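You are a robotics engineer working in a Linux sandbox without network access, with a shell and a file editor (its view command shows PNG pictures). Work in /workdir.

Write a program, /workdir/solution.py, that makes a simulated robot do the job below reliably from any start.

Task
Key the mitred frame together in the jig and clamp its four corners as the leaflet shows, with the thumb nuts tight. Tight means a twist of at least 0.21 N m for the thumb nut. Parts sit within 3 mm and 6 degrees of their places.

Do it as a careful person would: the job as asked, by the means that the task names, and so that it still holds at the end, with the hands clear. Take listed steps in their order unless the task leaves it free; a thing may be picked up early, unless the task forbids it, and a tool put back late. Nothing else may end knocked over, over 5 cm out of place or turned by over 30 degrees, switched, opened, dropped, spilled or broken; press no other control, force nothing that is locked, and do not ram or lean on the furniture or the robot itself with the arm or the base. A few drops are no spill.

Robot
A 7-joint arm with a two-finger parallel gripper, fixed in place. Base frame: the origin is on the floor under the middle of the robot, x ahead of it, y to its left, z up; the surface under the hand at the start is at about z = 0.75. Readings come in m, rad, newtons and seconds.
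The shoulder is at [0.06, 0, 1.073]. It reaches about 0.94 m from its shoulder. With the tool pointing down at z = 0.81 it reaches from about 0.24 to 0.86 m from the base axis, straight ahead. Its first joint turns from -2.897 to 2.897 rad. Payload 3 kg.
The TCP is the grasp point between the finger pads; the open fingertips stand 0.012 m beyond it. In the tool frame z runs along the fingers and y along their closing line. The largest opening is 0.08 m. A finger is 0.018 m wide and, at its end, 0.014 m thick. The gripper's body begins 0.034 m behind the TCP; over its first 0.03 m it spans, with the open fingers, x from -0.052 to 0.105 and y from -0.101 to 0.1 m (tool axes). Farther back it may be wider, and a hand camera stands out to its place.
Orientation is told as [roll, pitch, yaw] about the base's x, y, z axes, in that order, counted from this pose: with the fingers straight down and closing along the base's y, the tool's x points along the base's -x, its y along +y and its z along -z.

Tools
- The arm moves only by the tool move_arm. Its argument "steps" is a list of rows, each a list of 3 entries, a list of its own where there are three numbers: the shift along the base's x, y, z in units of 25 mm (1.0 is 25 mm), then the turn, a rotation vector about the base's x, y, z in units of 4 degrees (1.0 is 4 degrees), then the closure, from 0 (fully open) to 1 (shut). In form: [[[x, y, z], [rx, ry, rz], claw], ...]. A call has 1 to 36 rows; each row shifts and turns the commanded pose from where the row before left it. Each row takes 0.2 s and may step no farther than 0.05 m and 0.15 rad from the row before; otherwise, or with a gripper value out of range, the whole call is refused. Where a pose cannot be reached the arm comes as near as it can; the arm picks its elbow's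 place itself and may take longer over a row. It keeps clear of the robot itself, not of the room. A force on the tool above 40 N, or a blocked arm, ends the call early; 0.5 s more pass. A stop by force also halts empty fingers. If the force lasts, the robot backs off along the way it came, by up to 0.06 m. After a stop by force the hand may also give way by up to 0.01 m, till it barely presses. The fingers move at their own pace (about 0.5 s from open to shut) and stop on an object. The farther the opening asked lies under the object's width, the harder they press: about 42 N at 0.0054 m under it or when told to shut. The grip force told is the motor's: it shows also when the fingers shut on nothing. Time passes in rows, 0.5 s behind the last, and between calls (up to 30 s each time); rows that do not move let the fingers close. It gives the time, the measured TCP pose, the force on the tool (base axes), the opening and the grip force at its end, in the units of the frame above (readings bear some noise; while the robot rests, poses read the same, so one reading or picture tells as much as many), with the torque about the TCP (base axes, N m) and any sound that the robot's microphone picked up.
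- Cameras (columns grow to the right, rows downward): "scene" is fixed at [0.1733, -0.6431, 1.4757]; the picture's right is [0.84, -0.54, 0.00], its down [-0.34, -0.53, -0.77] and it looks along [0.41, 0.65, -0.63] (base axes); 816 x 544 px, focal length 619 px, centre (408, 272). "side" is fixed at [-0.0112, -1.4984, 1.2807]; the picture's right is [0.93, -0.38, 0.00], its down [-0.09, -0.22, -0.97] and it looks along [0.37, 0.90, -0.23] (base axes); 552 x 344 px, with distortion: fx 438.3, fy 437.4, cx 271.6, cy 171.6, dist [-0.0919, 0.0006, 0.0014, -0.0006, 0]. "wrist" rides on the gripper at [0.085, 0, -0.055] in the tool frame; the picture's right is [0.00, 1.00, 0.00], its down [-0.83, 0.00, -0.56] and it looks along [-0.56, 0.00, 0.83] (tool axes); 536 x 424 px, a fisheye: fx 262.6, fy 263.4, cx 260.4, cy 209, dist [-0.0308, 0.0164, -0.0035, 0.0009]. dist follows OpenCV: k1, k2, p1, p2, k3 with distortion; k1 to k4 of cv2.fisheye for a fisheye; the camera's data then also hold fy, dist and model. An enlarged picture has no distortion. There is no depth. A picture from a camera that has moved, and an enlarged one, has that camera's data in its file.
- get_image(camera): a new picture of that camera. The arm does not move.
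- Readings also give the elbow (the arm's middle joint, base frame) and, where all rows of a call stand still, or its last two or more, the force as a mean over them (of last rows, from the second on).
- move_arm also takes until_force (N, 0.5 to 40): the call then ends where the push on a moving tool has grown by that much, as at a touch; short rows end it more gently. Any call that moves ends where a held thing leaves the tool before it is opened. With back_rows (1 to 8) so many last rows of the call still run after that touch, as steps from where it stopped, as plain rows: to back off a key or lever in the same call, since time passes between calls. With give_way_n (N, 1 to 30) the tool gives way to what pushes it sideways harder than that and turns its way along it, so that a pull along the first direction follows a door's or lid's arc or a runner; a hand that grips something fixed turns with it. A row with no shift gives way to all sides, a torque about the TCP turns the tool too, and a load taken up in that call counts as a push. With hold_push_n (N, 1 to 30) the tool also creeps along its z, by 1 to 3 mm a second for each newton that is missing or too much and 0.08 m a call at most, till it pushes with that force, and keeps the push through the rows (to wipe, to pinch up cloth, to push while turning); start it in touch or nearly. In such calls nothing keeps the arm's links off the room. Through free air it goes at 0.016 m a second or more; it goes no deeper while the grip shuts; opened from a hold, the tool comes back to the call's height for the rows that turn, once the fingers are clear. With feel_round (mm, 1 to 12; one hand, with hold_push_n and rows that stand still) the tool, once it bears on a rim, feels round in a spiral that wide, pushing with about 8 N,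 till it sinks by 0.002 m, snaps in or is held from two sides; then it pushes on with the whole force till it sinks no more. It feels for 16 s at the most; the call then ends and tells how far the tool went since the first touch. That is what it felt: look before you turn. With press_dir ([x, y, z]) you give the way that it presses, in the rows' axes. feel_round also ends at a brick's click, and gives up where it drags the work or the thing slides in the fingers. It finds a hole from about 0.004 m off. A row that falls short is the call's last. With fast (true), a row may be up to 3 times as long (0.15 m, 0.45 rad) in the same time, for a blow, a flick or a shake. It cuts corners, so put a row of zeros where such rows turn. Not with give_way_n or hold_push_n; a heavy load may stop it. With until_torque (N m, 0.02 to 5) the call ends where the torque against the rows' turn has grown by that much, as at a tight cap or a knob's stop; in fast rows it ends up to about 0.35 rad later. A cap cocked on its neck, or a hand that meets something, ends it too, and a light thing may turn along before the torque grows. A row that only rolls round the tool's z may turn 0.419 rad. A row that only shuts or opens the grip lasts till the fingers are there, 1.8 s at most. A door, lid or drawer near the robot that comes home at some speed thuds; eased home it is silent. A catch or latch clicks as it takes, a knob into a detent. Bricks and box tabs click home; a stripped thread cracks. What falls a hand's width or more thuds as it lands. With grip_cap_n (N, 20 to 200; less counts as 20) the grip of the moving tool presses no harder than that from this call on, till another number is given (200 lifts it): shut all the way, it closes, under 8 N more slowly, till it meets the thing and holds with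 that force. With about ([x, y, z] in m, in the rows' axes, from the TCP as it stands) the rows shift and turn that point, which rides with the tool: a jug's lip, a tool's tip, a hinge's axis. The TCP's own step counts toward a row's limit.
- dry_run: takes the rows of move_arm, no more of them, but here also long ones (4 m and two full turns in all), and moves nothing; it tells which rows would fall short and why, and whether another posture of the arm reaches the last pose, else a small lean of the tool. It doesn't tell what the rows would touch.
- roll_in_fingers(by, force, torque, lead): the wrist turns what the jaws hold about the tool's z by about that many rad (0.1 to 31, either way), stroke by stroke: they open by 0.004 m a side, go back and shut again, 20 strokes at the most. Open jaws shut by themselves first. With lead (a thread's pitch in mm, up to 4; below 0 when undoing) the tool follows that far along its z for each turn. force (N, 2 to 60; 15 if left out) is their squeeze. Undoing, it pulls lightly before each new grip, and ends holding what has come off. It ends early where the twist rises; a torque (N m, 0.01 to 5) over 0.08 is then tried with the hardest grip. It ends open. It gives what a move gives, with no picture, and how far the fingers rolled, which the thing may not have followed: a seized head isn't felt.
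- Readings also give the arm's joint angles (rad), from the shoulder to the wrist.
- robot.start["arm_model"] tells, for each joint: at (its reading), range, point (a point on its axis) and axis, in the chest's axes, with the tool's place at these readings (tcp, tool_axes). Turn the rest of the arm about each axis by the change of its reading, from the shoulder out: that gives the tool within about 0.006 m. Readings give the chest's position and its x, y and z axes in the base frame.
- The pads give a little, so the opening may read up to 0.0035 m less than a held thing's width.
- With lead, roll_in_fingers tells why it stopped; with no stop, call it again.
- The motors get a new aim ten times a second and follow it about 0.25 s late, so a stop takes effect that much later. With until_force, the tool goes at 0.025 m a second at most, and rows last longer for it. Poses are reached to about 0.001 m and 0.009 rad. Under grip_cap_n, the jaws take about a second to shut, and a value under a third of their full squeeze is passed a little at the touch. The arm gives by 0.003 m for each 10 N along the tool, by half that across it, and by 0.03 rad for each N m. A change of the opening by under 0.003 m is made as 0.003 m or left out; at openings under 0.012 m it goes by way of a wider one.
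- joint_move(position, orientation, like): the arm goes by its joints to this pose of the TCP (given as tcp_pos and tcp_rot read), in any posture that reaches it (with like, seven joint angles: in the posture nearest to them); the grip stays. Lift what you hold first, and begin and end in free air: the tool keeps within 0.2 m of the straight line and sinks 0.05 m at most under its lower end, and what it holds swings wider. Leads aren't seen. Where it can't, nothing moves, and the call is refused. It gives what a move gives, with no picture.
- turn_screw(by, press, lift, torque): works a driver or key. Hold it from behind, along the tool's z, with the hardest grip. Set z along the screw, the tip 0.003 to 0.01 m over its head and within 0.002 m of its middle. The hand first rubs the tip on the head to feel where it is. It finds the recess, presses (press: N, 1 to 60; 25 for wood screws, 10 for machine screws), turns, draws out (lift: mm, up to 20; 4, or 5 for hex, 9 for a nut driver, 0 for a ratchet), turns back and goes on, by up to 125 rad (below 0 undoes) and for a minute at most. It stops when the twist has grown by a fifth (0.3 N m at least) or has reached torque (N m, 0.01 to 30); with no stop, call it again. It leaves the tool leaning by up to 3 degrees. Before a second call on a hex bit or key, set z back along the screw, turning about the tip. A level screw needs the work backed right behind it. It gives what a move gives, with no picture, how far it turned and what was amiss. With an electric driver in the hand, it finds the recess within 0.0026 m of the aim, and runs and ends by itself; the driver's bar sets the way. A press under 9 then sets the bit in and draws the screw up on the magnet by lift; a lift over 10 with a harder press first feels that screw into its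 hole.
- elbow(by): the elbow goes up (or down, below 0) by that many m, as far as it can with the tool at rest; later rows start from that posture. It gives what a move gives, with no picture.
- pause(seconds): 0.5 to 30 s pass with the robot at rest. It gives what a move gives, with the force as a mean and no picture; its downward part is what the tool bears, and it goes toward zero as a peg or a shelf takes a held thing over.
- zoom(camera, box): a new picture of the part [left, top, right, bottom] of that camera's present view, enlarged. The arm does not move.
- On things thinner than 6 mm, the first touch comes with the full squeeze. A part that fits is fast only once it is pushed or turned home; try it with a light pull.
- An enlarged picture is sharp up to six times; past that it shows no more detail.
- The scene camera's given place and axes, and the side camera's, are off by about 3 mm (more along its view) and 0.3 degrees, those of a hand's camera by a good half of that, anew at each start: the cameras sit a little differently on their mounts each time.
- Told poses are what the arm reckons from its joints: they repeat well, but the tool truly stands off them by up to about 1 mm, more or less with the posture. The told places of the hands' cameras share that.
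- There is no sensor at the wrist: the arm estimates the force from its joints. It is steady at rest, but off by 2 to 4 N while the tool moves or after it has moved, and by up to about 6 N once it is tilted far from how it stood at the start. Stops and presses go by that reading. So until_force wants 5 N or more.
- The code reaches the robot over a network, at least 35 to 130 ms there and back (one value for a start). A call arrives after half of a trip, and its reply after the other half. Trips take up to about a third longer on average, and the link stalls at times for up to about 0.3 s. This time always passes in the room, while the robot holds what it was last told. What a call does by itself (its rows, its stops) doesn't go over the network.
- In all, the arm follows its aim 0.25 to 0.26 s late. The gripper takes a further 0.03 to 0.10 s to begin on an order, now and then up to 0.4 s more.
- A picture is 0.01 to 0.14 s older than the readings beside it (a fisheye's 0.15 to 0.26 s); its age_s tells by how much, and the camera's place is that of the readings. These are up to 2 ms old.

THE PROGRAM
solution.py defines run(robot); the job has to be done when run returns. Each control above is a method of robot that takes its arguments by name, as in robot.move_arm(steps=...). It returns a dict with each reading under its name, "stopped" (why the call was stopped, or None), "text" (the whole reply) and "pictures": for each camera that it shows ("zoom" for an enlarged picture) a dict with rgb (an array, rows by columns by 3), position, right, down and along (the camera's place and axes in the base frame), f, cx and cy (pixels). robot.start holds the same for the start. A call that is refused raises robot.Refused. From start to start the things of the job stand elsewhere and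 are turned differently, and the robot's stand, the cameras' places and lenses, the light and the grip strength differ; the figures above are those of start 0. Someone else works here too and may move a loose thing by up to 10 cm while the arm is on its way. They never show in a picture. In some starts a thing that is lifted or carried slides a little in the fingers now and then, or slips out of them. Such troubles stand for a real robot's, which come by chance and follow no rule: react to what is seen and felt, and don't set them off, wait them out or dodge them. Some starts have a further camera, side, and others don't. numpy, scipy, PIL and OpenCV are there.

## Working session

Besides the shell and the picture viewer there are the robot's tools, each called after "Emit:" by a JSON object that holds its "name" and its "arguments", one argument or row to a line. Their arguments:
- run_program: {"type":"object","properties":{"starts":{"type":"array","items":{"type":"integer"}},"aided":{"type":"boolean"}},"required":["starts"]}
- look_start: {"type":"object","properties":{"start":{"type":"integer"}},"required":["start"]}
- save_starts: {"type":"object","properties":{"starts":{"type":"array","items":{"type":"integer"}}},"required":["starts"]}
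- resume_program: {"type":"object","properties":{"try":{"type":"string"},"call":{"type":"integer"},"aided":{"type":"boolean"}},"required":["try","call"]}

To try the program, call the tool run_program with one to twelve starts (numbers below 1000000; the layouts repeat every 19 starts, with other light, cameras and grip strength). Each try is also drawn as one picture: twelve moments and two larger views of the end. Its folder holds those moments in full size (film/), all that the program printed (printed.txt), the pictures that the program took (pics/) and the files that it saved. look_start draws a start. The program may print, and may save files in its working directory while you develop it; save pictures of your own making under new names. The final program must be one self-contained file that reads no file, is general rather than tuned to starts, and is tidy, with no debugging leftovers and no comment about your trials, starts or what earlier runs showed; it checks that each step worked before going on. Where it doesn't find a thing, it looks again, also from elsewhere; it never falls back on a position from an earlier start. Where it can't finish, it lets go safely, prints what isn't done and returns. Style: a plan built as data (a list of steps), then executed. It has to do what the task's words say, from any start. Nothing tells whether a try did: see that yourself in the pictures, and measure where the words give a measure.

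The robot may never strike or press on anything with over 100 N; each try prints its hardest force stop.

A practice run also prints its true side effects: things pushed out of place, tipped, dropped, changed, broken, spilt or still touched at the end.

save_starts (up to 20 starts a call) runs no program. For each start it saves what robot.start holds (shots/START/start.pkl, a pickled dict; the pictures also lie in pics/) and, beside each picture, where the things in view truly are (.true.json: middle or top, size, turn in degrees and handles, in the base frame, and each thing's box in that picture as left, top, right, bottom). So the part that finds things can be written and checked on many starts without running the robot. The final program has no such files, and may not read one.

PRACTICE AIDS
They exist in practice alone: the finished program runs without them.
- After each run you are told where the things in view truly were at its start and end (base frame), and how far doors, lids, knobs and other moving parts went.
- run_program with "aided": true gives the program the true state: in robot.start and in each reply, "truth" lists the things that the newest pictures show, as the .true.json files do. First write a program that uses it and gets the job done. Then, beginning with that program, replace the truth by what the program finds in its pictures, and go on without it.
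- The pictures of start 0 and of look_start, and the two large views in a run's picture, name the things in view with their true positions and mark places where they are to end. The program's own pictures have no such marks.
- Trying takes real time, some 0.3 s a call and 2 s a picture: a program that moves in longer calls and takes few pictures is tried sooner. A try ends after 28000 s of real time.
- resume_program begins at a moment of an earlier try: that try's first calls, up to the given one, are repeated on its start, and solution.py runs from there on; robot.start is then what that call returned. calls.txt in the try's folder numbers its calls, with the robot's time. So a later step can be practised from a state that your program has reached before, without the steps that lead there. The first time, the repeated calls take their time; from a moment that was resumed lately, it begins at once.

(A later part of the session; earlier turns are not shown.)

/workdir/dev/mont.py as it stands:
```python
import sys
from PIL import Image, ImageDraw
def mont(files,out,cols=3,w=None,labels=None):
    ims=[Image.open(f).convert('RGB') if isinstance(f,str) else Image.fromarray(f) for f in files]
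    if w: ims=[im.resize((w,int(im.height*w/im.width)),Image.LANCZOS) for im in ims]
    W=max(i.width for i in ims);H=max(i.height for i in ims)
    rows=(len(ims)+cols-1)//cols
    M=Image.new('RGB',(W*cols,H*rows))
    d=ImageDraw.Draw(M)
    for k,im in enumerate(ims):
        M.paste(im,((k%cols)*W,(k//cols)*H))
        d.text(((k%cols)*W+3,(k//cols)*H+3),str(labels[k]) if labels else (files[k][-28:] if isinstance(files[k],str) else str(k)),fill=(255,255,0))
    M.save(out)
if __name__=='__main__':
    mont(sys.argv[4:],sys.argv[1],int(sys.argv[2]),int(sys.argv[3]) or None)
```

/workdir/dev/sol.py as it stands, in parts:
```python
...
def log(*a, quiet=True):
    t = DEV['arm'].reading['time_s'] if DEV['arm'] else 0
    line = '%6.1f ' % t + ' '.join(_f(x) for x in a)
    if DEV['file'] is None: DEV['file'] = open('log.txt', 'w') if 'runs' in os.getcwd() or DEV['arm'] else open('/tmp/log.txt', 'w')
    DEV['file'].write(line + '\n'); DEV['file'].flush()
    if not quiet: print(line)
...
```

```bash
cd /workdir; f(){ grep -v "patch\|still\|  miss\| sight\|^ *[0-9.]* pin" runs/$1/log.txt | awk -v a=$2 -v b=$3 '$1>=a && $1<=b' | cut -c1-${4:-230}; }; echo S17; f 018_start17 470 720 330 | head -70
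```

```text
S17
 472.1  held 0.94 thumb nut [-0.57 1.07 -0.38|1.0 0.4 -3.5] w 27.300
 474.1  held 0.94 thumb nut [-0.49 1.09 -0.45|1.1 1.3 -2.8] w 27.300
 476.0  lowered far left thumb nut 10.573 [0.7, -3.0, 2.7] True
 479.9  felt far left thumb nut 7.973 2, -0.0001, 1.0]] stopped in row 2: it sank and bears again, or is held from two sides; the commanded pose is now the measured one
 487.0  pulled 0.000 [8.0, 1.9, -9.5] False
 493.4  stroke 6.306 [-1.,0.6,12.87] 27.300 [1.9, -0.3, -0.4]
 503.1  stroke 5.473 [-0.1,0.9,7.37] 27.300 [3.4, 3.4, 0.2]
 512.6  stroke 4.639 [-1.,1.,5.67] 27.300 [-0.9, 1.3, 0.3]
 523.2  stroke 3.806 [-0.6,0.9,5.77] 27.300 [-0.8, 3.0, -0.5]
 532.6  stroke 2.973 [-1.1,0.9,4.67] 27.300 [0.0, 4.1, 0.6]
 542.0  stroke 2.139 [0.1,1.,3.67] 27.300 [1.2, 4.1, -1.4]
 551.9  stroke 1.306 [0.3,1.2,2.47] 27.300 [0.1, 6.8, -1.0]
 561.6  stroke 0.473 [1.1,1.3,1.97] 27.300 [-2.5, 10.7, -0.7]
 583.3  stroke -0.361 [2.,1.6,1.47] 27.300 [-1.6, 12.4, -1.0]
 585.3   twist -0.010 181.005 27.300 stopped in row 5: the torque grew by the amount asked; the commanded pose is now the measured one
 586.5   twist 0.150 178.703 27.300 None
 587.6   twist 0.420 176.065 27.300 None
 588.8   twist 0.320 173.086 27.300 None
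 590.0   twist 0.430 170.223 27.600 None
 595.3   twist 0.010 99.809 0.000 stopped in row 18: the force on the tool passed its limit at 42 N (the readings are from after the stop); the commanded pose is now the measured one
 596.5   twist 0.040 96.887 0.000 None
 597.6   twist 0.090 94.080 0.000 None
 598.8   twist 0.080 90.986 0.000 None
 600.0   twist 0.010 87.891 0.000 None
 605.2   twist 0.180 51.160 0.000 stopped in row 10: the torque grew by the amount asked; the commanded pose is now the measured one
 606.3   twist 0.100 48.006 0.000 None
 607.5   twist 0.130 44.801 0.000 None
 608.6   twist 0.060 41.993 0.000 None
 609.8   twist 0.230 39.184 0.000 None
 621.6 STOPPED time_s: 621.6 tcp_pos: [0.788, 0.2416, 0.8139] tcp_rot: [0.012, 0.03, 3.089] contact_force: [10.4, -3.9, -3.1] wrist_torque: [0.23, 0.21, -0.23] gripper_width: 0.0434 gripper_force: 0.0 joint angles: [0.0, 1.093, 0.518, 1.141, -0.569, 1.018, -2.52] elbow: [0.3739, 0.0409, 1.1551] joints allow a turn about the tool
 621.6 SETBACK screw on the far left thumb nut a move ended early (stopped in row 5: the force on the tool passed its limit at 50 N (the readings are from after the stop); the commanded pose is now the measured one)
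 622.8 STOPPED time_s: 622.8 tcp_pos: [0.7877, 0.2303, 0.8317] tcp_rot: [0.043, 0.031, 3.066] contact_force: [-7.5, -3.2, 13.7] wrist_torque: [0.72, 0.41, 0.35] gripper_width: 0.0749 gripper_force: 0.1 joint angles: [-0.003, 1.052, 0.506, 1.159, -0.569, 1.051, -2.501] elbow: [0.37, 0.039, 1.1669] joints allow a turn about the to
 622.8 SETBACK screw on the far left thumb nut a move ended early (stopped in row 3: the force on the tool passed its limit at 40 N (the readings are from after the stop); the commanded pose is now the measured one)
 706.9 survey [0, 0, 0, 0, 3] missing 1 jig [0.6646,0.1509] leaflet (array([0.84908169, 0.1945147 ]), (-0.07485845062308116))
 718.0 picked thumb nut [0.4438,-0.2754,0.7595] lean [0.,-0.,0.] askew [0,0,0] reach 0.157 w 27.300 open 40.000 err [0.1911,0.5046,-0.0622] [0.6, -1.3, 1.0] 23.200
 718.0  stroke 240 room 30.000
```

```bash
cd /workdir && f(){ grep -v "patch\|still\|  miss\| sight\|^ *[0-9.]* pin" runs/$1/log.txt | awk -v a=$2 -v b=$3 '$1>=a && $1<=b' | cut -c1-${4:-230}; }; echo S5; f 018_start5 165 200 420; echo S1;  grep -B8 -m1 "SETBACK" runs/018_start1/log.txt | cut -c1-520; echo S2; grep -B8 "SETBACK.*slipped" runs/018_start2/log.txt | cut -c1-620
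```

```text
S5
 165.6 picked short moulding [0.5214,0.4215,0.759] lean [0.,-0.,0.] askew [0,0,0] reach 0.174 w 35.500 open 48.000 err [-0.4695,-0.495,-0.5918] [0.1, -0.1, 1.6] 20.700
 172.1  held 0.31 short moulding [-1.49 1.65 0.14|-0.0 -3.1 12.6] w 35.300
 172.1   slid? 0.84 [-0.62 0.90 5.07|0.1 -4.7 2.6]
 172.1   slid? 0.85 [-0.61 0.90 5.07|0.1 -4.8 2.6]
 172.1   slid? 0.85 [-0.62 0.90 5.06|0.0 -4.7 2.7]
 173.7  held 0.83 short moulding [0.03 0.00 -0.02|0.8 -0.2 0.0] w 35.300
 176.1  lowered right short moulding -0.475 [0.2, -0.1, 2.4] True
 179.0  check right short moulding jig 0.89 part 0.75 [0.51 -0.17 0.00|0.0 0.0 -0.3]
 179.0 checkpoint 138 fit the far left butterfly key real 133.036
 188.6 picked butterfly key [0.7401,-0.2213,0.7644] lean [0.,-0.,0.] askew [0,0,0] reach 0.086 w 23.800 open 36.000 err [-0.0783,-0.5448,-0.4223] [0.4, -0.9, 1.6] 20.900
 192.4 STOPPED time_s: 192.4 tcp_pos: [0.739, 0.0737, 0.8374] tcp_rot: [-0.005, 0.002, 0.64] contact_force: [0.8, -1.0, 0.1] wrist_torque: [0.07, 0.02, 0.15] gripper_width: 0.0 gripper_force: 15.7 joint angles: [0.023, 0.705, 0.099, 1.663, -0.099, 0.777, -0.471] elbow: [0.327, 0.014, 1.2599] joints allow a turn about the tool's z of: [2.967, -3.491] chest position: [-0.0, -0.0, 1.0729] chest axes: [[1.0, -0.0002, -0.
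 192.4 SETBACK fit the far left butterfly key the butterfly key slipped out of the fingers
S1
 264.2   still hold-down 0.947 1.223
 264.2   still thumb nut 0.921 0.430
 264.2   still butterfly key 0.632 0.405
 264.2   patch dark [0.8454,-0.199,0.765] 110 butterfly key 0.284 0.182
 264.2   patch dark [0.8454,-0.199,0.765] 110 thumb nut 0.188 0.216
 264.2 pin butterfly key 0.932 [0.24 0.24 0.00|0.0 0.0 -2.5]
 271.3 picked butterfly key [0.8085,-0.3614,0.7643] lean [0.1153,-0.5108,0.] askew [0.,0.,0.] reach 0.031 w 14.000 open 28.000 err [0.1023,-0.4689,-0.4457] [1.6, 0.3, 0.1] 41.000
 272.8 STOPPED time_s: 272.8 tcp_pos: [0.7898, -0.358, 0.8209] tcp_rot: [0.0, -0.531, 0.195] contact_force: [0.1, 1.4, -0.5] wrist_torque: [-0.02, 0.01, -0.06] gripper_width: 0.0 gripper_force: 32.3 joint angles: [-0.658, 1.03, 0.248, 1.286, 0.33, 0.469, -1.035] elbow: [0.3189, -0.175, 1.1671] joints allow a turn about the tool's z of: [3.316, -3.142] chest position: [0.0002, -0.0, 1.0731] chest axes: [[1.0, 0.0001, 0.0], [-0.0001, 1.0, 0.0], [0.0, 0.0, 1.0]] stopped in row 5: the held thing left the tool; the comm
 272.8 SETBACK fit the near right butterfly key the butterfly key slipped out of the fingers
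S2
 783.6   twist 0.770 132.296 27.200 None
 786.3  check far right thumb nut jig 0.76 part 0.95 [1.28 -0.08 0.00|-0.0 -0.0 23.4]
 786.3 checkpoint 536 screw on the near left thumb nut real 711.814
 792.1   still thumb nut 0.923 0.836
 792.1 pin thumb nut 0.981 [-0.13 -0.81 0.00|0.0 0.0 -15.4]
 797.8 picked thumb nut [0.3898,-0.2553,0.7596] lean [0.,-0.,0.] askew [0,0,0] reach 0.104 w 27.200 open 40.000 err [-0.0746,-0.6548,-0.4494] [0.7, -0.1, 1.0] 40.700
 797.8  stroke 240 room 30.000
 799.6 STOPPED time_s: 799.6 tcp_pos: [0.4088, -0.2045, 0.8225] tcp_rot: [-0.009, 0.005, 0.74] contact_force: [-0.9, -0.1, 0.6] wrist_torque: [-0.03, -0.19, -0.1] gripper_width: 0.0 gripper_force: 30.5 joint angles: [-0.62, 0.147, 0.079, 2.71, -0.07, 0.279, -1.216] elbow: [0.1669, -0.0691, 1.374] joints allow a turn about the tool's z of: [4.189, -3.142] chest position: [-0.0, 0.0001, 1.0731] chest axes: [[1.0, -0.0001, 0.0], [0.0001, 1.0, 0.0], [0.0, 0.0, 1.0]] stops so far: 1, the hardest at 44 N stopped in row 7: the held thing left the tool; the commanded pose is now the measured one
 799.6 SETBACK screw on the near left thumb nut the thumb nut slipped out of the fingers
```

```bash
cd /workdir && f(){ grep -v "patch\|still" runs/$1/log.txt | awk -v a=$2 -v b=$3 '$1>=a && $1<=b' | cut -c1-${4:-230}; }; grep -n SETBACK runs/018_start{2,3,7}/log.txt | cut -c1-150; echo S3; t=$(grep "checkpoint.*far right hold-down" runs/018_start3/log.txt | awk '{print $1}'); f 018_start3 $t $(echo "$t+50" | bc) 200 | head -40; echo S2; grep -B6 -m1 "SETBACK" runs/018_start2/log.txt | cut -c1-700
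```

```text
runs/018_start2/log.txt:88:  83.3 SETBACK fit the near long moulding the fingers met something on the way down to the long moulding
runs/018_start2/log.txt:94:  84.9 SETBACK fit the near long moulding the long moulding is not where it was
runs/018_start2/log.txt:411: 799.6 SETBACK screw on the near left thumb nut the thumb nut slipped out of the fingers
runs/018_start3/log.txt:255: 356.4 SETBACK fit the far right hold-down the hold-down does not go into its place
runs/018_start3/log.txt:270: 369.6 SETBACK fit the far right hold-down the hold-down does not go into its place
runs/018_start3/log.txt:285: 385.9 SETBACK fit the far right hold-down the hold-down does not go into its place
runs/018_start3/log.txt:322: 456.3 SETBACK fit the near right hold-down the fingers missed the hold-down
runs/018_start7/log.txt:326: 501.8 SETBACK fit the near right hold-down no hold-down can be gripped
runs/018_start7/log.txt:533:1318.7 SETBACK screw on the near right thumb nut a move ended early (stopped in row 6: the force on the tool passed its li
runs/018_start7/log.txt:535:1320.7 SETBACK screw on the near right thumb nut a move ended early (stopped in row 1: the force on the tool passed its li
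runs/018_start7/log.txt:545:1403.6 SETBACK screw on the near right thumb nut no thumb nut is to be seen
runs/018_start7/log.txt:561:1482.2 SETBACK screw on the near right thumb nut no thumb nut is to be seen
runs/018_start7/log.txt:573:1558.5 SETBACK screw on the near right thumb nut no thumb nut is to be seen
runs/018_start7/log.txt:585:1635.0 SETBACK screw on the near right thumb nut no thumb nut is to be seen
S3
S2
  72.7  check far long moulding jig 0.97 part 0.86 [0.28 -0.03 -0.00|-0.0 -0.0 -2.7]
  72.7 checkpoint 65 fit the near long moulding real 67.240
  77.0   still long moulding 0.947 1.181
  77.0   still short moulding 0.922 1.034
  77.0 pin long moulding 0.957 [-0.51 -1.02 0.00|0.0 0.0 -0.6]
  81.8 met [0.03,0.6,10.04] time_s: 81.8 tcp_pos: [0.6606, 0.3894, 0.7803] tcp_rot: [0.005, 0.0, 3.138] contact_force: [0.4, -0.1, 0.1] wrist_torque: [0.14, 0.04, -0.06] gripper_width: 0.0483 gripper_force: 0.0 joint angles: [0.166, 1.005, 0.531, 1.428, -0.597, 0.876, -2.257] elbow: [0.3542, 0.092, 1.182] joints allow a turn about the tool's z of: [4.887, -1.571] chest position: [0.0001, 0.0001, 1.0732] chest axes: [[1.0, 0.0, 0.0], [0.0, 1.0, 0.0], [0.0, 0.0, 1.0]] stopped in row 8: the force on the tool changed by as much as was asked; the commanded pose now lies on the row's line, as far along as the tool got
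  83.3 SETBACK fit the near long moulding the fingers met something on the way down to the long mouldingbash: bc: command not found
```

```bash
cd /workdir && cat > dev/lg <<'E'
#!/bin/bash
# lg run from to [width] [exclude]
grep -v "patch\|still${5:+\\|$5}" /workdir/runs/$1/log.txt | awk -v a=$2 -v b=$3 '$1>=a && $1<=b' | cut -c1-${4:-200}
E
chmod +x dev/lg; dev/lg 018_start3 330 396 170; dev/lg 018_start3 430 458 200;  dev/lg 018_start2 83 100 200; grep -h "stops so far\|force" runs/018_start2/calls.txt runs/018_start3/calls.txt| head -3; cat runs/018_start3/printed.txt | tail -3
```

```text
 333.1 pin hold-down 1.000 [-1.61 -1.27 0.00|0.0 0.0 2.0]
 339.1 picked hold-down [0.5515,-0.1806,0.765] lean [0.,-0.,0.] askew [0,0,0] reach 0.204 w 39.900 open 52.000 err [-0.1015,0.1148,-0.4351] [-0.9, 1.1, 1.5] 32.200
 343.1  held 0.96 hold-down [-0.12 -0.34 0.31|3.6 0.5 -1.2] w 39.900
 343.1  sight jig 0.79 [2.96 1.43 -1.47|0.4 0.7 1.7]
 343.1   miss 3.633 [-3.29,0.92,-15.36,0.,0.,5.78]
 345.0  held 0.97 hold-down [-0.09 -0.34 0.30|2.4 0.8 -1.8] w 39.900
 345.0  sight jig 0.78 [0.16 1.47 -0.51|0.1 0.3 -0.6]
 345.0   miss 2.492 [1.66,-1.68,0.73,0.,0.,-5.89]
 346.8  held 0.97 hold-down [-0.10 -0.33 0.30|2.8 0.3 -1.7] w 39.900
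 346.8  sight jig 0.75 [-0.58 1.43 -0.43|0.1 0.3 0.0]
 346.8   miss 1.071 [0.63,-0.71,0.3,0.,0.,-5.31]
 348.6  held 0.97 hold-down [-0.11 -0.33 0.30|2.9 0.5 -1.7] w 39.900
 348.6  sight jig 0.78 [-0.20 1.38 -0.28|0.1 0.2 -0.1]
 348.6   miss 0.582 [0.24,-0.42,0.43,0.,0.,3.08]
 350.5  lowered far right hold-down 39.374 [-1.8, -0.8, 1.0] True
 355.2  felt far right hold-down 19.374 0]] stopped in row 2: it sank and bears again, or is held from two sides; the commanded pose is now the measured one
 356.4 SETBACK fit the far right hold-down the hold-down does not go into its place
 358.0  held 0.97 hold-down [-0.12 -0.34 0.31|3.5 0.7 -1.4] w 39.900
 358.0  sight jig 0.81 [2.92 1.41 -1.32|0.3 0.7 2.2]
 358.0   miss 3.570 [-3.45,0.53,-15.59,0.,0.,-2.69]
 360.0  held 0.99 hold-down [-0.09 -0.34 0.30|2.6 0.7 -1.8] w 39.900
 360.0  sight jig 0.75 [-0.43 1.46 -0.29|0.1 0.2 -0.2]
 360.0   miss 3.060 [1.76,-2.4,0.55,0.,0.,3.11]
 361.8  held 0.99 hold-down [-0.09 -0.34 0.29|2.7 0.7 -1.8] w 39.900
 361.8  sight jig 0.81 [0.04 1.58 -0.33|0.1 0.3 0.0]
 361.8   miss 0.572 [0.28,0.14,0.59,0.,0.,-5.63]
 363.6  held 0.98 hold-down [-0.11 -0.34 0.31|2.9 0.5 -1.8] w 39.900
 363.6  sight jig 0.77 [-0.56 1.52 -0.38|0.1 0.3 0.1]
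 363.6   miss 0.796 [0.67,-0.24,-0.15,0.,0.,2.9]
 365.5  lowered far right hold-down 39.155 [-2.7, 1.9, 0.5] True
 368.5  felt far right hold-down 19.355 0]] stopped in row 2: it sank and bears again, or is held from two sides; the commanded pose is now the measured one
 369.6 SETBACK fit the far right hold-down the hold-down does not go into its place
 371.2  held 0.97 hold-down [-0.12 -0.34 0.31|3.5 0.4 -1.3] w 39.900
 371.2  sight jig 0.80 [2.87 1.19 -1.49|0.3 0.8 2.2]
 371.2   miss 3.294 [-3.15,0.79,-16.02,0.,0.,-1.67]
 373.2  held 0.98 hold-down [-0.09 -0.34 0.30|2.5 0.7 -1.9] w 39.900
 373.2  sight jig 0.75 [-0.12 1.46 -0.41|0.1 0.3 -0.5]
 373.2   miss 3.331 [2.19,-2.36,1.33,0.,0.,-5.11]
 375.6  held 0.98 hold-down [-0.10 -0.34 0.30|2.8 0.5 -1.8] w 39.900
 375.6  sight jig 0.78 [-0.48 1.45 -0.23|0.1 0.2 -0.6]
 375.6   miss 0.681 [-0.04,-0.51,-0.06,0.,0.,3.68]
 377.9  held 0.98 hold-down [-0.10 -0.34 0.30|2.8 0.4 -1.9] w 39.900
 377.9  sight jig 0.77 [-0.55 1.47 -0.22|0.1 0.2 -0.4]
 377.9   miss 0.647 [-0.,-0.48,-0.06,0.,0.,3.83]
 380.4  lowered far right hold-down 39.360 [0.2, 0.5, -0.4] True
 384.7  felt far right hold-down 18.360 0.0, 1.0]] stopped in row 2: it sank and bears again, or is held from two sides; the commanded pose is now the measured one
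 385.9 SETBACK fit the far right hold-down the hold-down does not go into its place
 387.5  held 0.97 hold-down [-0.12 -0.35 0.29|3.2 0.4 -1.3] w 39.900
 387.5  sight jig 0.79 [3.13 1.36 -1.50|0.4 0.8 1.8]
 387.5   miss 3.533 [-3.4,0.68,-17.,0.,0.,-2.35]
 389.6  held 0.98 hold-down [-0.07 -0.35 0.28|2.7 0.5 -1.9] w 39.900
 389.6  sight jig 0.75 [-0.44 1.34 -0.50|0.1 0.4 -0.2]
 389.6   miss 2.783 [1.9,-1.88,1.7,0.,0.,-4.92]
 391.6  held 0.98 hold-down [-0.10 -0.34 0.30|2.8 0.3 -2.0] w 39.900
 391.6  sight jig 0.77 [-0.85 1.43 -0.37|0.1 0.3 -0.3]
 391.6   miss 0.999 [0.46,-0.75,-0.16,0.,0.,3.73]
 393.7  held 0.98 hold-down [-0.12 -0.34 0.30|2.9 0.6 -1.8] w 39.900
 393.7  sight jig 0.77 [-0.64 1.38 -0.28|0.1 0.2 -0.4]
 393.7   miss 0.392 [0.25,-0.17,-0.06,0.,0.,3.62]
 430.2  lowered near left hold-down 20.155 [-2.5, 1.6, 0.8] True
 435.1  felt near left hold-down 0.155 0]] stopped in row 2: it sank and bears again, or is held from two sides; the commanded pose is now the measured one
 437.6  check near left hold-down jig 0.73 part 0.95 [0.09 1.88 -0.00|-0.0 -0.0 -3.6]
 437.6 checkpoint 348 fit the near right hold-down real 430.528
 445.1 pin hold-down 1.000 [-3.79 -1.27 0.00|0.0 0.0 1.6]
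 453.4 picked hold-down [0.8455,-0.4101,0.765] lean [-0.5824,-0.385,0.] askew [0.,0.,0.2618] reach 0.010 w 39.900 open 67.098 err [-0.2123,-0.6077,-0.0552] [-2.6, 1.3, -1.3] 32.100
 456.3 SETBACK fit the near right hold-down the fingers missed the hold-down
  83.3 SETBACK fit the near long moulding the fingers met something on the way down to the long moulding
  84.9 gone long moulding [0.6446,0.3885,0.7591]
  84.9 SETBACK fit the near long moulding the long moulding is not where it was
  92.2 gone butterfly key [0.8379,0.1747,0.7644]
  98.7 survey [1, 2, 4, 4, 4] missing 0 jig [0.6636,0.0994] leaflet (array([0.8802183 , 0.12426144]), (0.018652869606312683))
fit the far right hold-down: the hold-down does not go into its place
fit the near right hold-down: the fingers missed the hold-down
Done.
```

```bash
cd /workdir/runs/018_start3/snaps; grep "cal \|check " ../log.txt | cut -c1-120; ../../../dev/py ../../../dev/mont.py /tmp/m.png 2 750 $(ls | awk -F_ '$2==343 || $2==348 || $2==437 || $2==393')
```

```text
  20.9 cal [0.6647,0.0482,0.768] 0.004 [-0.6086,0.0335,1.1455] 0.874
  93.3  check far long moulding jig 0.97 part 0.83 [0.69 -0.32 -0.00|0.0 0.0 -0.2]
 116.2  check near long moulding jig 0.90 part 0.84 [-0.50 0.61 -0.00|-0.0 -0.0 -2.2]
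 140.7  check left short moulding jig 0.88 part 0.85 [-0.24 0.03 -0.00|0.0 -0.0 -1.4]
 171.7  check right short moulding jig 0.85 part 0.81 [-0.19 -0.42 0.00|-0.0 -0.0 -0.5]
 196.5  check far left butterfly key jig 0.89 part 0.87 [-1.00 -0.20 -0.00|-0.0 -0.0 0.2]
 221.9  check far right butterfly key jig 0.75 part 0.79 [0.32 -0.65 -0.00|0.0 -0.0 16.0]
 249.9  check near left butterfly key jig 0.63 part 0.83 [-0.32 0.46 -0.00|0.0 -0.0 -8.7]
 295.8  check near right butterfly key jig 0.73 part 0.89 [0.33 -0.40 -0.00|-0.0 -0.0 -7.8]
 328.8  check far left hold-down jig 0.78 part 0.92 [-1.49 1.40 -0.00|0.0 -0.0 -7.6]
 406.7  check far right hold-down jig 0.72 part 0.93 [-0.47 -0.90 -0.00|-0.0 -0.0 2.4]
 437.6  check near left hold-down jig 0.73 part 0.95 [0.09 1.88 -0.00|-0.0 -0.0 -3.6]
 508.7  check near right hold-down jig 0.71 part 0.94 [-0.53 0.79 0.00|-0.0 0.0 -5.0]
 676.6  check far left thumb nut jig 0.76 part 0.96 [1.61 1.25 0.00|-0.0 -0.0 14.6]
 810.1  check far right thumb nut jig 0.62 part 0.98 [1.35 0.56 -0.00|0.0 -0.0 26.6]
 956.9  check near left thumb nut jig 0.72 part 0.93 [0.41 1.47 0.00|0.0 -0.0 7.1]
1129.4  check near right thumb nut jig 0.78 part 0.96 [0.30 0.41 0.00|-0.0 -0.0 12.3]
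```

View /tmp/m.png

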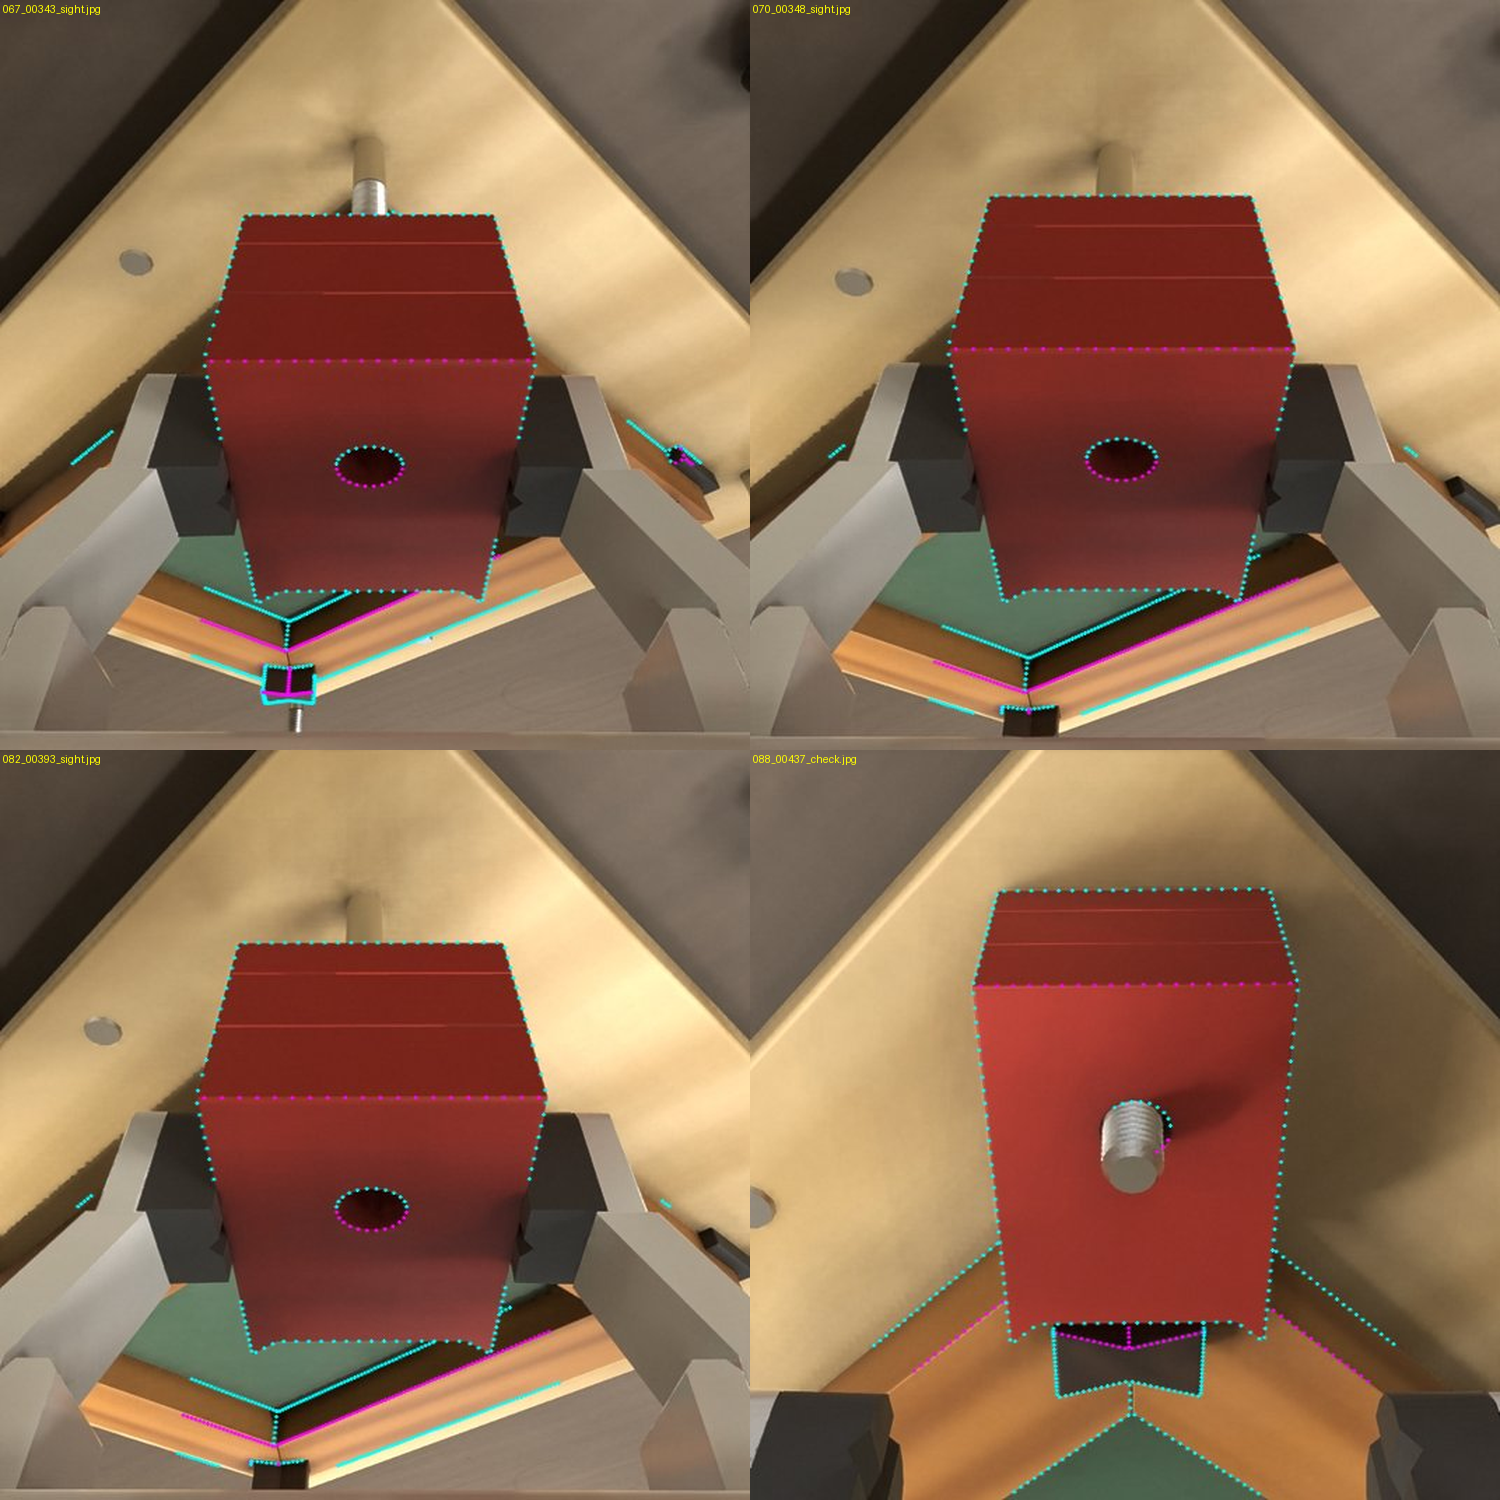

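```bash
cd /workdir && dev/lg 018_start7 440 520 210 "miss\|sight\|held\|pin"; grep -h "lowered\|felt" runs/018_*/log.txt | awk '{k=$2" "$(NF>12?5:5); print}' | sed 's/\[.*//; s/ 0\]\].*//' | awk '{$1="";print}' | sed 's/far //;s/near //;s/left //;s/right //' | awk '{n=$2; v=0; for(i=3;i<=NF;i++) if($i ~ /^-?[0-9]+\.[0-9]+$/){v=$i;break}; a[$1" "n]=a[$1" "n]" "sprintf("%.1f",v)} END{for(k in a) print k":"a[k]}' | sort; grep -h "tight way" runs/018_*/log.txt | cut -c1-260 | head -5; for s in 2 3 7; do grep "twist\|pulled" runs/018_start$s/log.txt | awk '/pulled/{printf "\npull %s: ",$3} /twist /{printf "%s/%s ",$3,$5}' | cut -c1-200; done
```

```text
 441.9 picked hold-down [0.361,-0.2248,0.7649] lean [0.,-0.,0.] askew [0.,0.,0.] reach 0.065 w 58.500 open 75.600 err [0.2008,-0.5962,-0.1975] [-0.4, 0.3, 1.2] 39.900
 446.3 put down hold-down [0.37,-0.2196,0.7499] 0.200
 458.9 picked hold-down [0.3606,-0.2259,0.7649] lean [0.,-0.,0.] askew [0.,0.,0.] reach 0.065 w 58.500 open 75.600 err [0.1578,-0.3416,0.1701] [0.2, -0.9, 1.7] 39.800
 463.3 put down hold-down [0.37,-0.2196,0.7499] 0.200
 476.7 picked hold-down [0.3607,-0.2259,0.7649] lean [0.,-0.,0.] askew [0.,0.,0.] reach 0.065 w 58.500 open 75.600 err [-0.8188,0.0189,-0.0262] [0.4, 0.1, 1.8] 39.700
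 481.4 put down hold-down [0.37,-0.2196,0.7499] -0.100
 494.8 picked hold-down [0.3594,-0.2259,0.7649] lean [0.,-0.,0.] askew [0.,0.,0.] reach 0.064 w 58.500 open 75.600 err [-0.086,0.3443,-0.2481] [0.1, -0.4, 3.3] 39.700
 499.2 put down hold-down [0.37,-0.2196,0.7499] 0.200
 501.8 SETBACK fit the near right hold-down no hold-down can be gripped
 512.1 picked hold-down [0.3606,-0.2257,0.7649] lean [0.,-0.,0.] askew [0.,0.,0.] reach 0.065 w 58.500 open 75.600 err [-0.1869,0.4988,0.1384] [-0.5, -0.5, 1.4] 40.000
 516.6 put down hold-down [0.37,-0.2196,0.7499] 0.400
felt butterfly: -0.7 -0.5 -0.7 -0.0 -0.8 -0.4 -0.4 -1.1 -0.4 -0.8 -1.8 -0.7 -0.3 -0.4 0.0
felt hold-down: -1.1 -0.3 -0.0 -0.5 0.1 -0.9 19.4 19.4 18.4 -0.6 0.2 -0.0 -0.3
felt long: -1.2 -1.0
felt short: -0.1
felt thumb: 8.0 19.3 19.4 19.0 18.7 8.0 7.6 7.6
lowered butterfly: 17.0 17.4 0.3 16.4 15.5 -0.4 -0.2 17.4 17.1 0.4 16.1 16.9 17.3 -0.2 0.1 17.2 17.5 16.9 17.5 17.1 16.0 -0.1
lowered hold-down: 19.1 39.3 20.5 -0.0 -0.6 19.5 0.1 19.9 19.2 39.4 39.2 39.4 39.4 20.2 0.3 9.4 -0.2 -0.3 19.2
lowered long: -0.3 0.0 -0.3 -0.3 -0.4 3.7 2.7 0.4 -0.6 -0.3 -0.3 0.1
lowered short: -0.2 -0.3 0.3 -0.5 -0.0 -0.4 -0.3 11.8 0.2 -0.5 -0.2 -0.4
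lowered thumb: 10.6 19.4 19.3 18.9 18.8 7.3 10.3 7.3 8.2 9.9 7.7 10.1 7.6 7.9 7.6 7.3 7.4
 261.5 tight way 0.006 [0.592,0.2525,0.8582] ((2.3602036792812915), array([ 0.01052613, -0.00186288,  0.        ])) 0.219 [0.9356,-0.1212,0.825] ((3.1779375007832393), array([ 0.09794058, -0.69579523,  0.        ])) 0.018

pull 0.100: -0.240/27.200 -0.090/27.200 0.470/27.200 0.530/27.200 
pull 0.000: -0.320/27.000 0.330/27.000 0.300/27.000 0.090/27.000 0.330/27.000 -0.080/27.200 0.770/27.200 
pull 0.000: -0.350/27.400 0.100/27.400 0.310/27.400 0.560/27.400 
pull 0.000: -0.280/27.200 0.080/27.200 0.190/27.400 0.470/27.400 0.640/27.400 

pull 0.000: 0.090/27.300 0.320/27.300 0.490/27.300 0.380/27.300 0.640/27.300 
pull 0.000: 0.030/27.300 0.170/27.300 0.420/27.300 0.430/27.300 0.540/27.300 
pull 0.000: -0.050/27.300 0.420/27.300 0.510/27.300 
pull 0.100: 0.040/27.300 0.420/27.300 0.470/27.300 0.650/27.300 

pull 0.000: -0.330/27.000 -0.010/27.000 0.060/27.200 0.700/27.200 
pull 0.000: -0.090/27.200 0.160/27.200 -0.080/27.200 0.270/27.200 0.300/27.200 -0.680/27.200 0.200/27.200 0.670/27.200 
pull 0.100: -0.160/27.200 0.150/27.200 0.090/27.200 0.370/27.200 0.130/27.200 -0.250/27.200 0.310/27.200 0.660/27.200 
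pull 0.000: 0.010/31.000 0.190/31.000 0.240/31.000 0.260/31.000 0.290/31.000 -0.270/27.200 0.260/27.200 0.500/27.200 0.410/27.500 0.420/28.000 -0.060/28.300 -0.150/26.000 -0.160/25.000 0.000/24.000 0.
```

```bash
cd /workdir; ls; wc -l src/*.py dev/*.py; cat dev/build.py; cat dev/hooks.py
```

```text
dev
pics
runs
shots
solution.py
src
start0
viz
   196 src/a_geom.py
   163 src/b_parts.py
   304 src/c_vision.py
   154 src/d_arm.py
   228 src/e_bench.py
   147 src/f_grips.py
   296 src/g_worker.py
    39 src/h_plan.py
    61 dev/basic.py
    21 dev/bench_id.py
    13 dev/build.py
    35 dev/common.py
    35 dev/dims.py
    72 dev/hooks.py
    40 dev/m1.py
    28 dev/m2.py
    31 dev/m3.py
    41 dev/m4.py
    15 dev/mont.py
    41 dev/off.py
  1598 dev/sol.py
    20 dev/tail_collect.py
    26 dev/tail_exp.py
    16 dev/tail_survey.py
    13 dev/tail_try.py
    89 dev/v0.py
    69 dev/v1.py
  3791 total
import sys,glob,os,re
src=''.join(open(f).read() for f in sorted(glob.glob('/workdir/src/[a-z]_*.py')))
hooks=open('/workdir/dev/hooks.py').read()
devsrc=''.join(l for l in src.splitlines(True) if not l.rstrip().endswith('#final'))
open('/workdir/dev/sol.py','w').write(devsrc+hooks)
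if len(sys.argv)>1:
    out=devsrc+hooks
    if sys.argv[1]=='dev': pass
    elif sys.argv[1].endswith('.pkl'): out+=f"\nDEV['resume']={os.path.abspath(sys.argv[1])!r}\n"
    else: out+=open(f'/workdir/dev/tail_{sys.argv[1]}.py').read()
else:
    out=''.join(l.replace('  #final','') for l in src.splitlines(True) if not l.rstrip().endswith('#dev'))
open('/workdir/solution.py','w').write(out)


import os, time, pickle
DEV = dict(n=0, arm=None, file=None, t0=time.time(), snaps=True)
def _f(a):
    if isinstance(a, np.ndarray): return np.array2string(a, precision=4 if abs(a).max(initial=0) < 1.2 else 2, suppress_small=True, separator=',', max_line_width=200).replace(' ', '')
    if isinstance(a, (float, np.floating)): return '%.3f' % a
    return str(a).replace('np.float64', '')
def log(*a, quiet=True):
    t = DEV['arm'].reading['time_s'] if DEV['arm'] else 0
    line = '%6.1f ' % t + ' '.join(_f(x) for x in a)
    if DEV['file'] is None: DEV['file'] = open('log.txt', 'w') if 'runs' in os.getcwd() or DEV['arm'] else open('/tmp/log.txt', 'w')
    DEV['file'].write(line + '\n'); DEV['file'].flush()
    if not quiet: print(line)
def snap(v, bodies, name, hiders=()):
    if not DEV['snaps'] or not DEV['arm']: return
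    k = 1 if v.fisheye is None else 2
    img = cv2.resize(v.rgb, None, fx=k, fy=k, interpolation=cv2.INTER_CUBIC)
    for i, b in enumerate(bodies):
        pts, _, o = v.edges(*b, [*hiders, *bodies[:i], *bodies[i + 1:]], most=2000)
        if not len(pts): continue
        for p, oo in zip(v.project(pts) * k, o):
            cv2.circle(img, (int((p[0] - .5) * 16), int((p[1] - .5) * 16)), 12, (0, 255, 255) if oo else (255, 0, 255), -1, cv2.LINE_AA, 4)
    os.makedirs('snaps', exist_ok=True); DEV['n'] += 1
    cv2.imwrite('snaps/%03d_%05d_%s.jpg' % (DEV['n'], DEV['arm'].reading['time_s'], name), img[..., ::-1], [1, 85])
def _plain(a):
    if isinstance(a, View): return ('view', a.rgb, a.pose, a.focal, a.centre, a.fisheye, a.hand, a.opening)
    if isinstance(a, Bench): return ('bench', a.jig, a.leaflet, [(KINDS.index(p.kind), p.pose, p.support) for p in a.loose], [(s.name, p) for s, p in a.fitted.items()])
    if isinstance(a, list): return [_plain(x) for x in a]
    return a
def _back(a):
    if isinstance(a, tuple) and len(a) and isinstance(a[0], str):
        if a[0] == 'view': return View(*a[1:])
        b = Bench(); b.jig, b.leaflet = a[1:3]; b.loose = [Part(KINDS[k], p, s) for k, p, s in a[3]]
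        b.fitted = {next(s for s in SLOTS if s.name == n): p for n, p in a[4]}
        return b
    if isinstance(a, list): return [_back(x) for x in a]
    return a
def dump(name, *a):
    if not DEV['arm'] or not DEV.get('dump'): return
    os.makedirs('dumps', exist_ok=True); DEV['d'] = DEV.get('d', 0) + 1
    pickle.dump([_plain(x) for x in a], open('dumps/%03d_%s.pkl' % (DEV['d'], name), 'wb'))
def undump(f): return [_back(x) for x in pickle.load(open(f, 'rb'))]
def mv(motion, pivot):
    m = inverse(pivot) @ motion @ pivot
    return '[%.2f %.2f %.2f|%.1f %.1f %.1f]' % (*m[:3, 3] * 1e3, *Rotation.from_matrix(m[:3, :3]).as_rotvec() * 1e3)
class Counted:
    def __init__(self, robot): self._r = robot; self.start = robot.start; self.Refused = robot.Refused; self.calls = 0
    def __getattr__(self, name):
        f = getattr(self._r, name)
        def g(**k):
            self.calls += 1
            return f(**k)
        return g
def checkpoint(w, step=None):
    a = w.arm; os.makedirs('ck', exist_ok=True)
    pickle.dump((_plain(w.bench), a.lens, a.camera_error, a.offset, a.goal, a.closure, a.reading, w.eyes.table_colour,
                 w.held and (KINDS.index(w.held.kind), w.held.pose), a.robot.calls, PLAN.index(step) if step in PLAN else 99), open('ck/%d.pkl' % a.robot.calls, 'wb'))
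    log('checkpoint', a.robot.calls, step and step.name, 'real', time.time() - DEV['t0'])
def restore(robot, f):
    b, lens, ce, off, goal, cl, reading, tc, held, calls, DEV['first'] = pickle.load(open(f, 'rb'))
    robot.start = dict(reading, pictures={'wrist': lens}); robot.calls = calls
    w = Worker(robot); a = w.arm
    w.bench.__dict__.update(_back(b).__dict__)
    a.camera_error, a.offset, a.goal, a.closure, w.eyes.table_colour = ce, off, goal, cl, tc
    w.held = held and Part(KINDS[held[0]], held[1])
    return w
def dev_worker(robot):
    DEV['dump'] = True
    w = restore(Counted(robot), DEV['resume']) if DEV.get('resume') else Worker(Counted(robot))
    DEV['arm'] = w.arm
    return w, DEV.get('first', 0)
```

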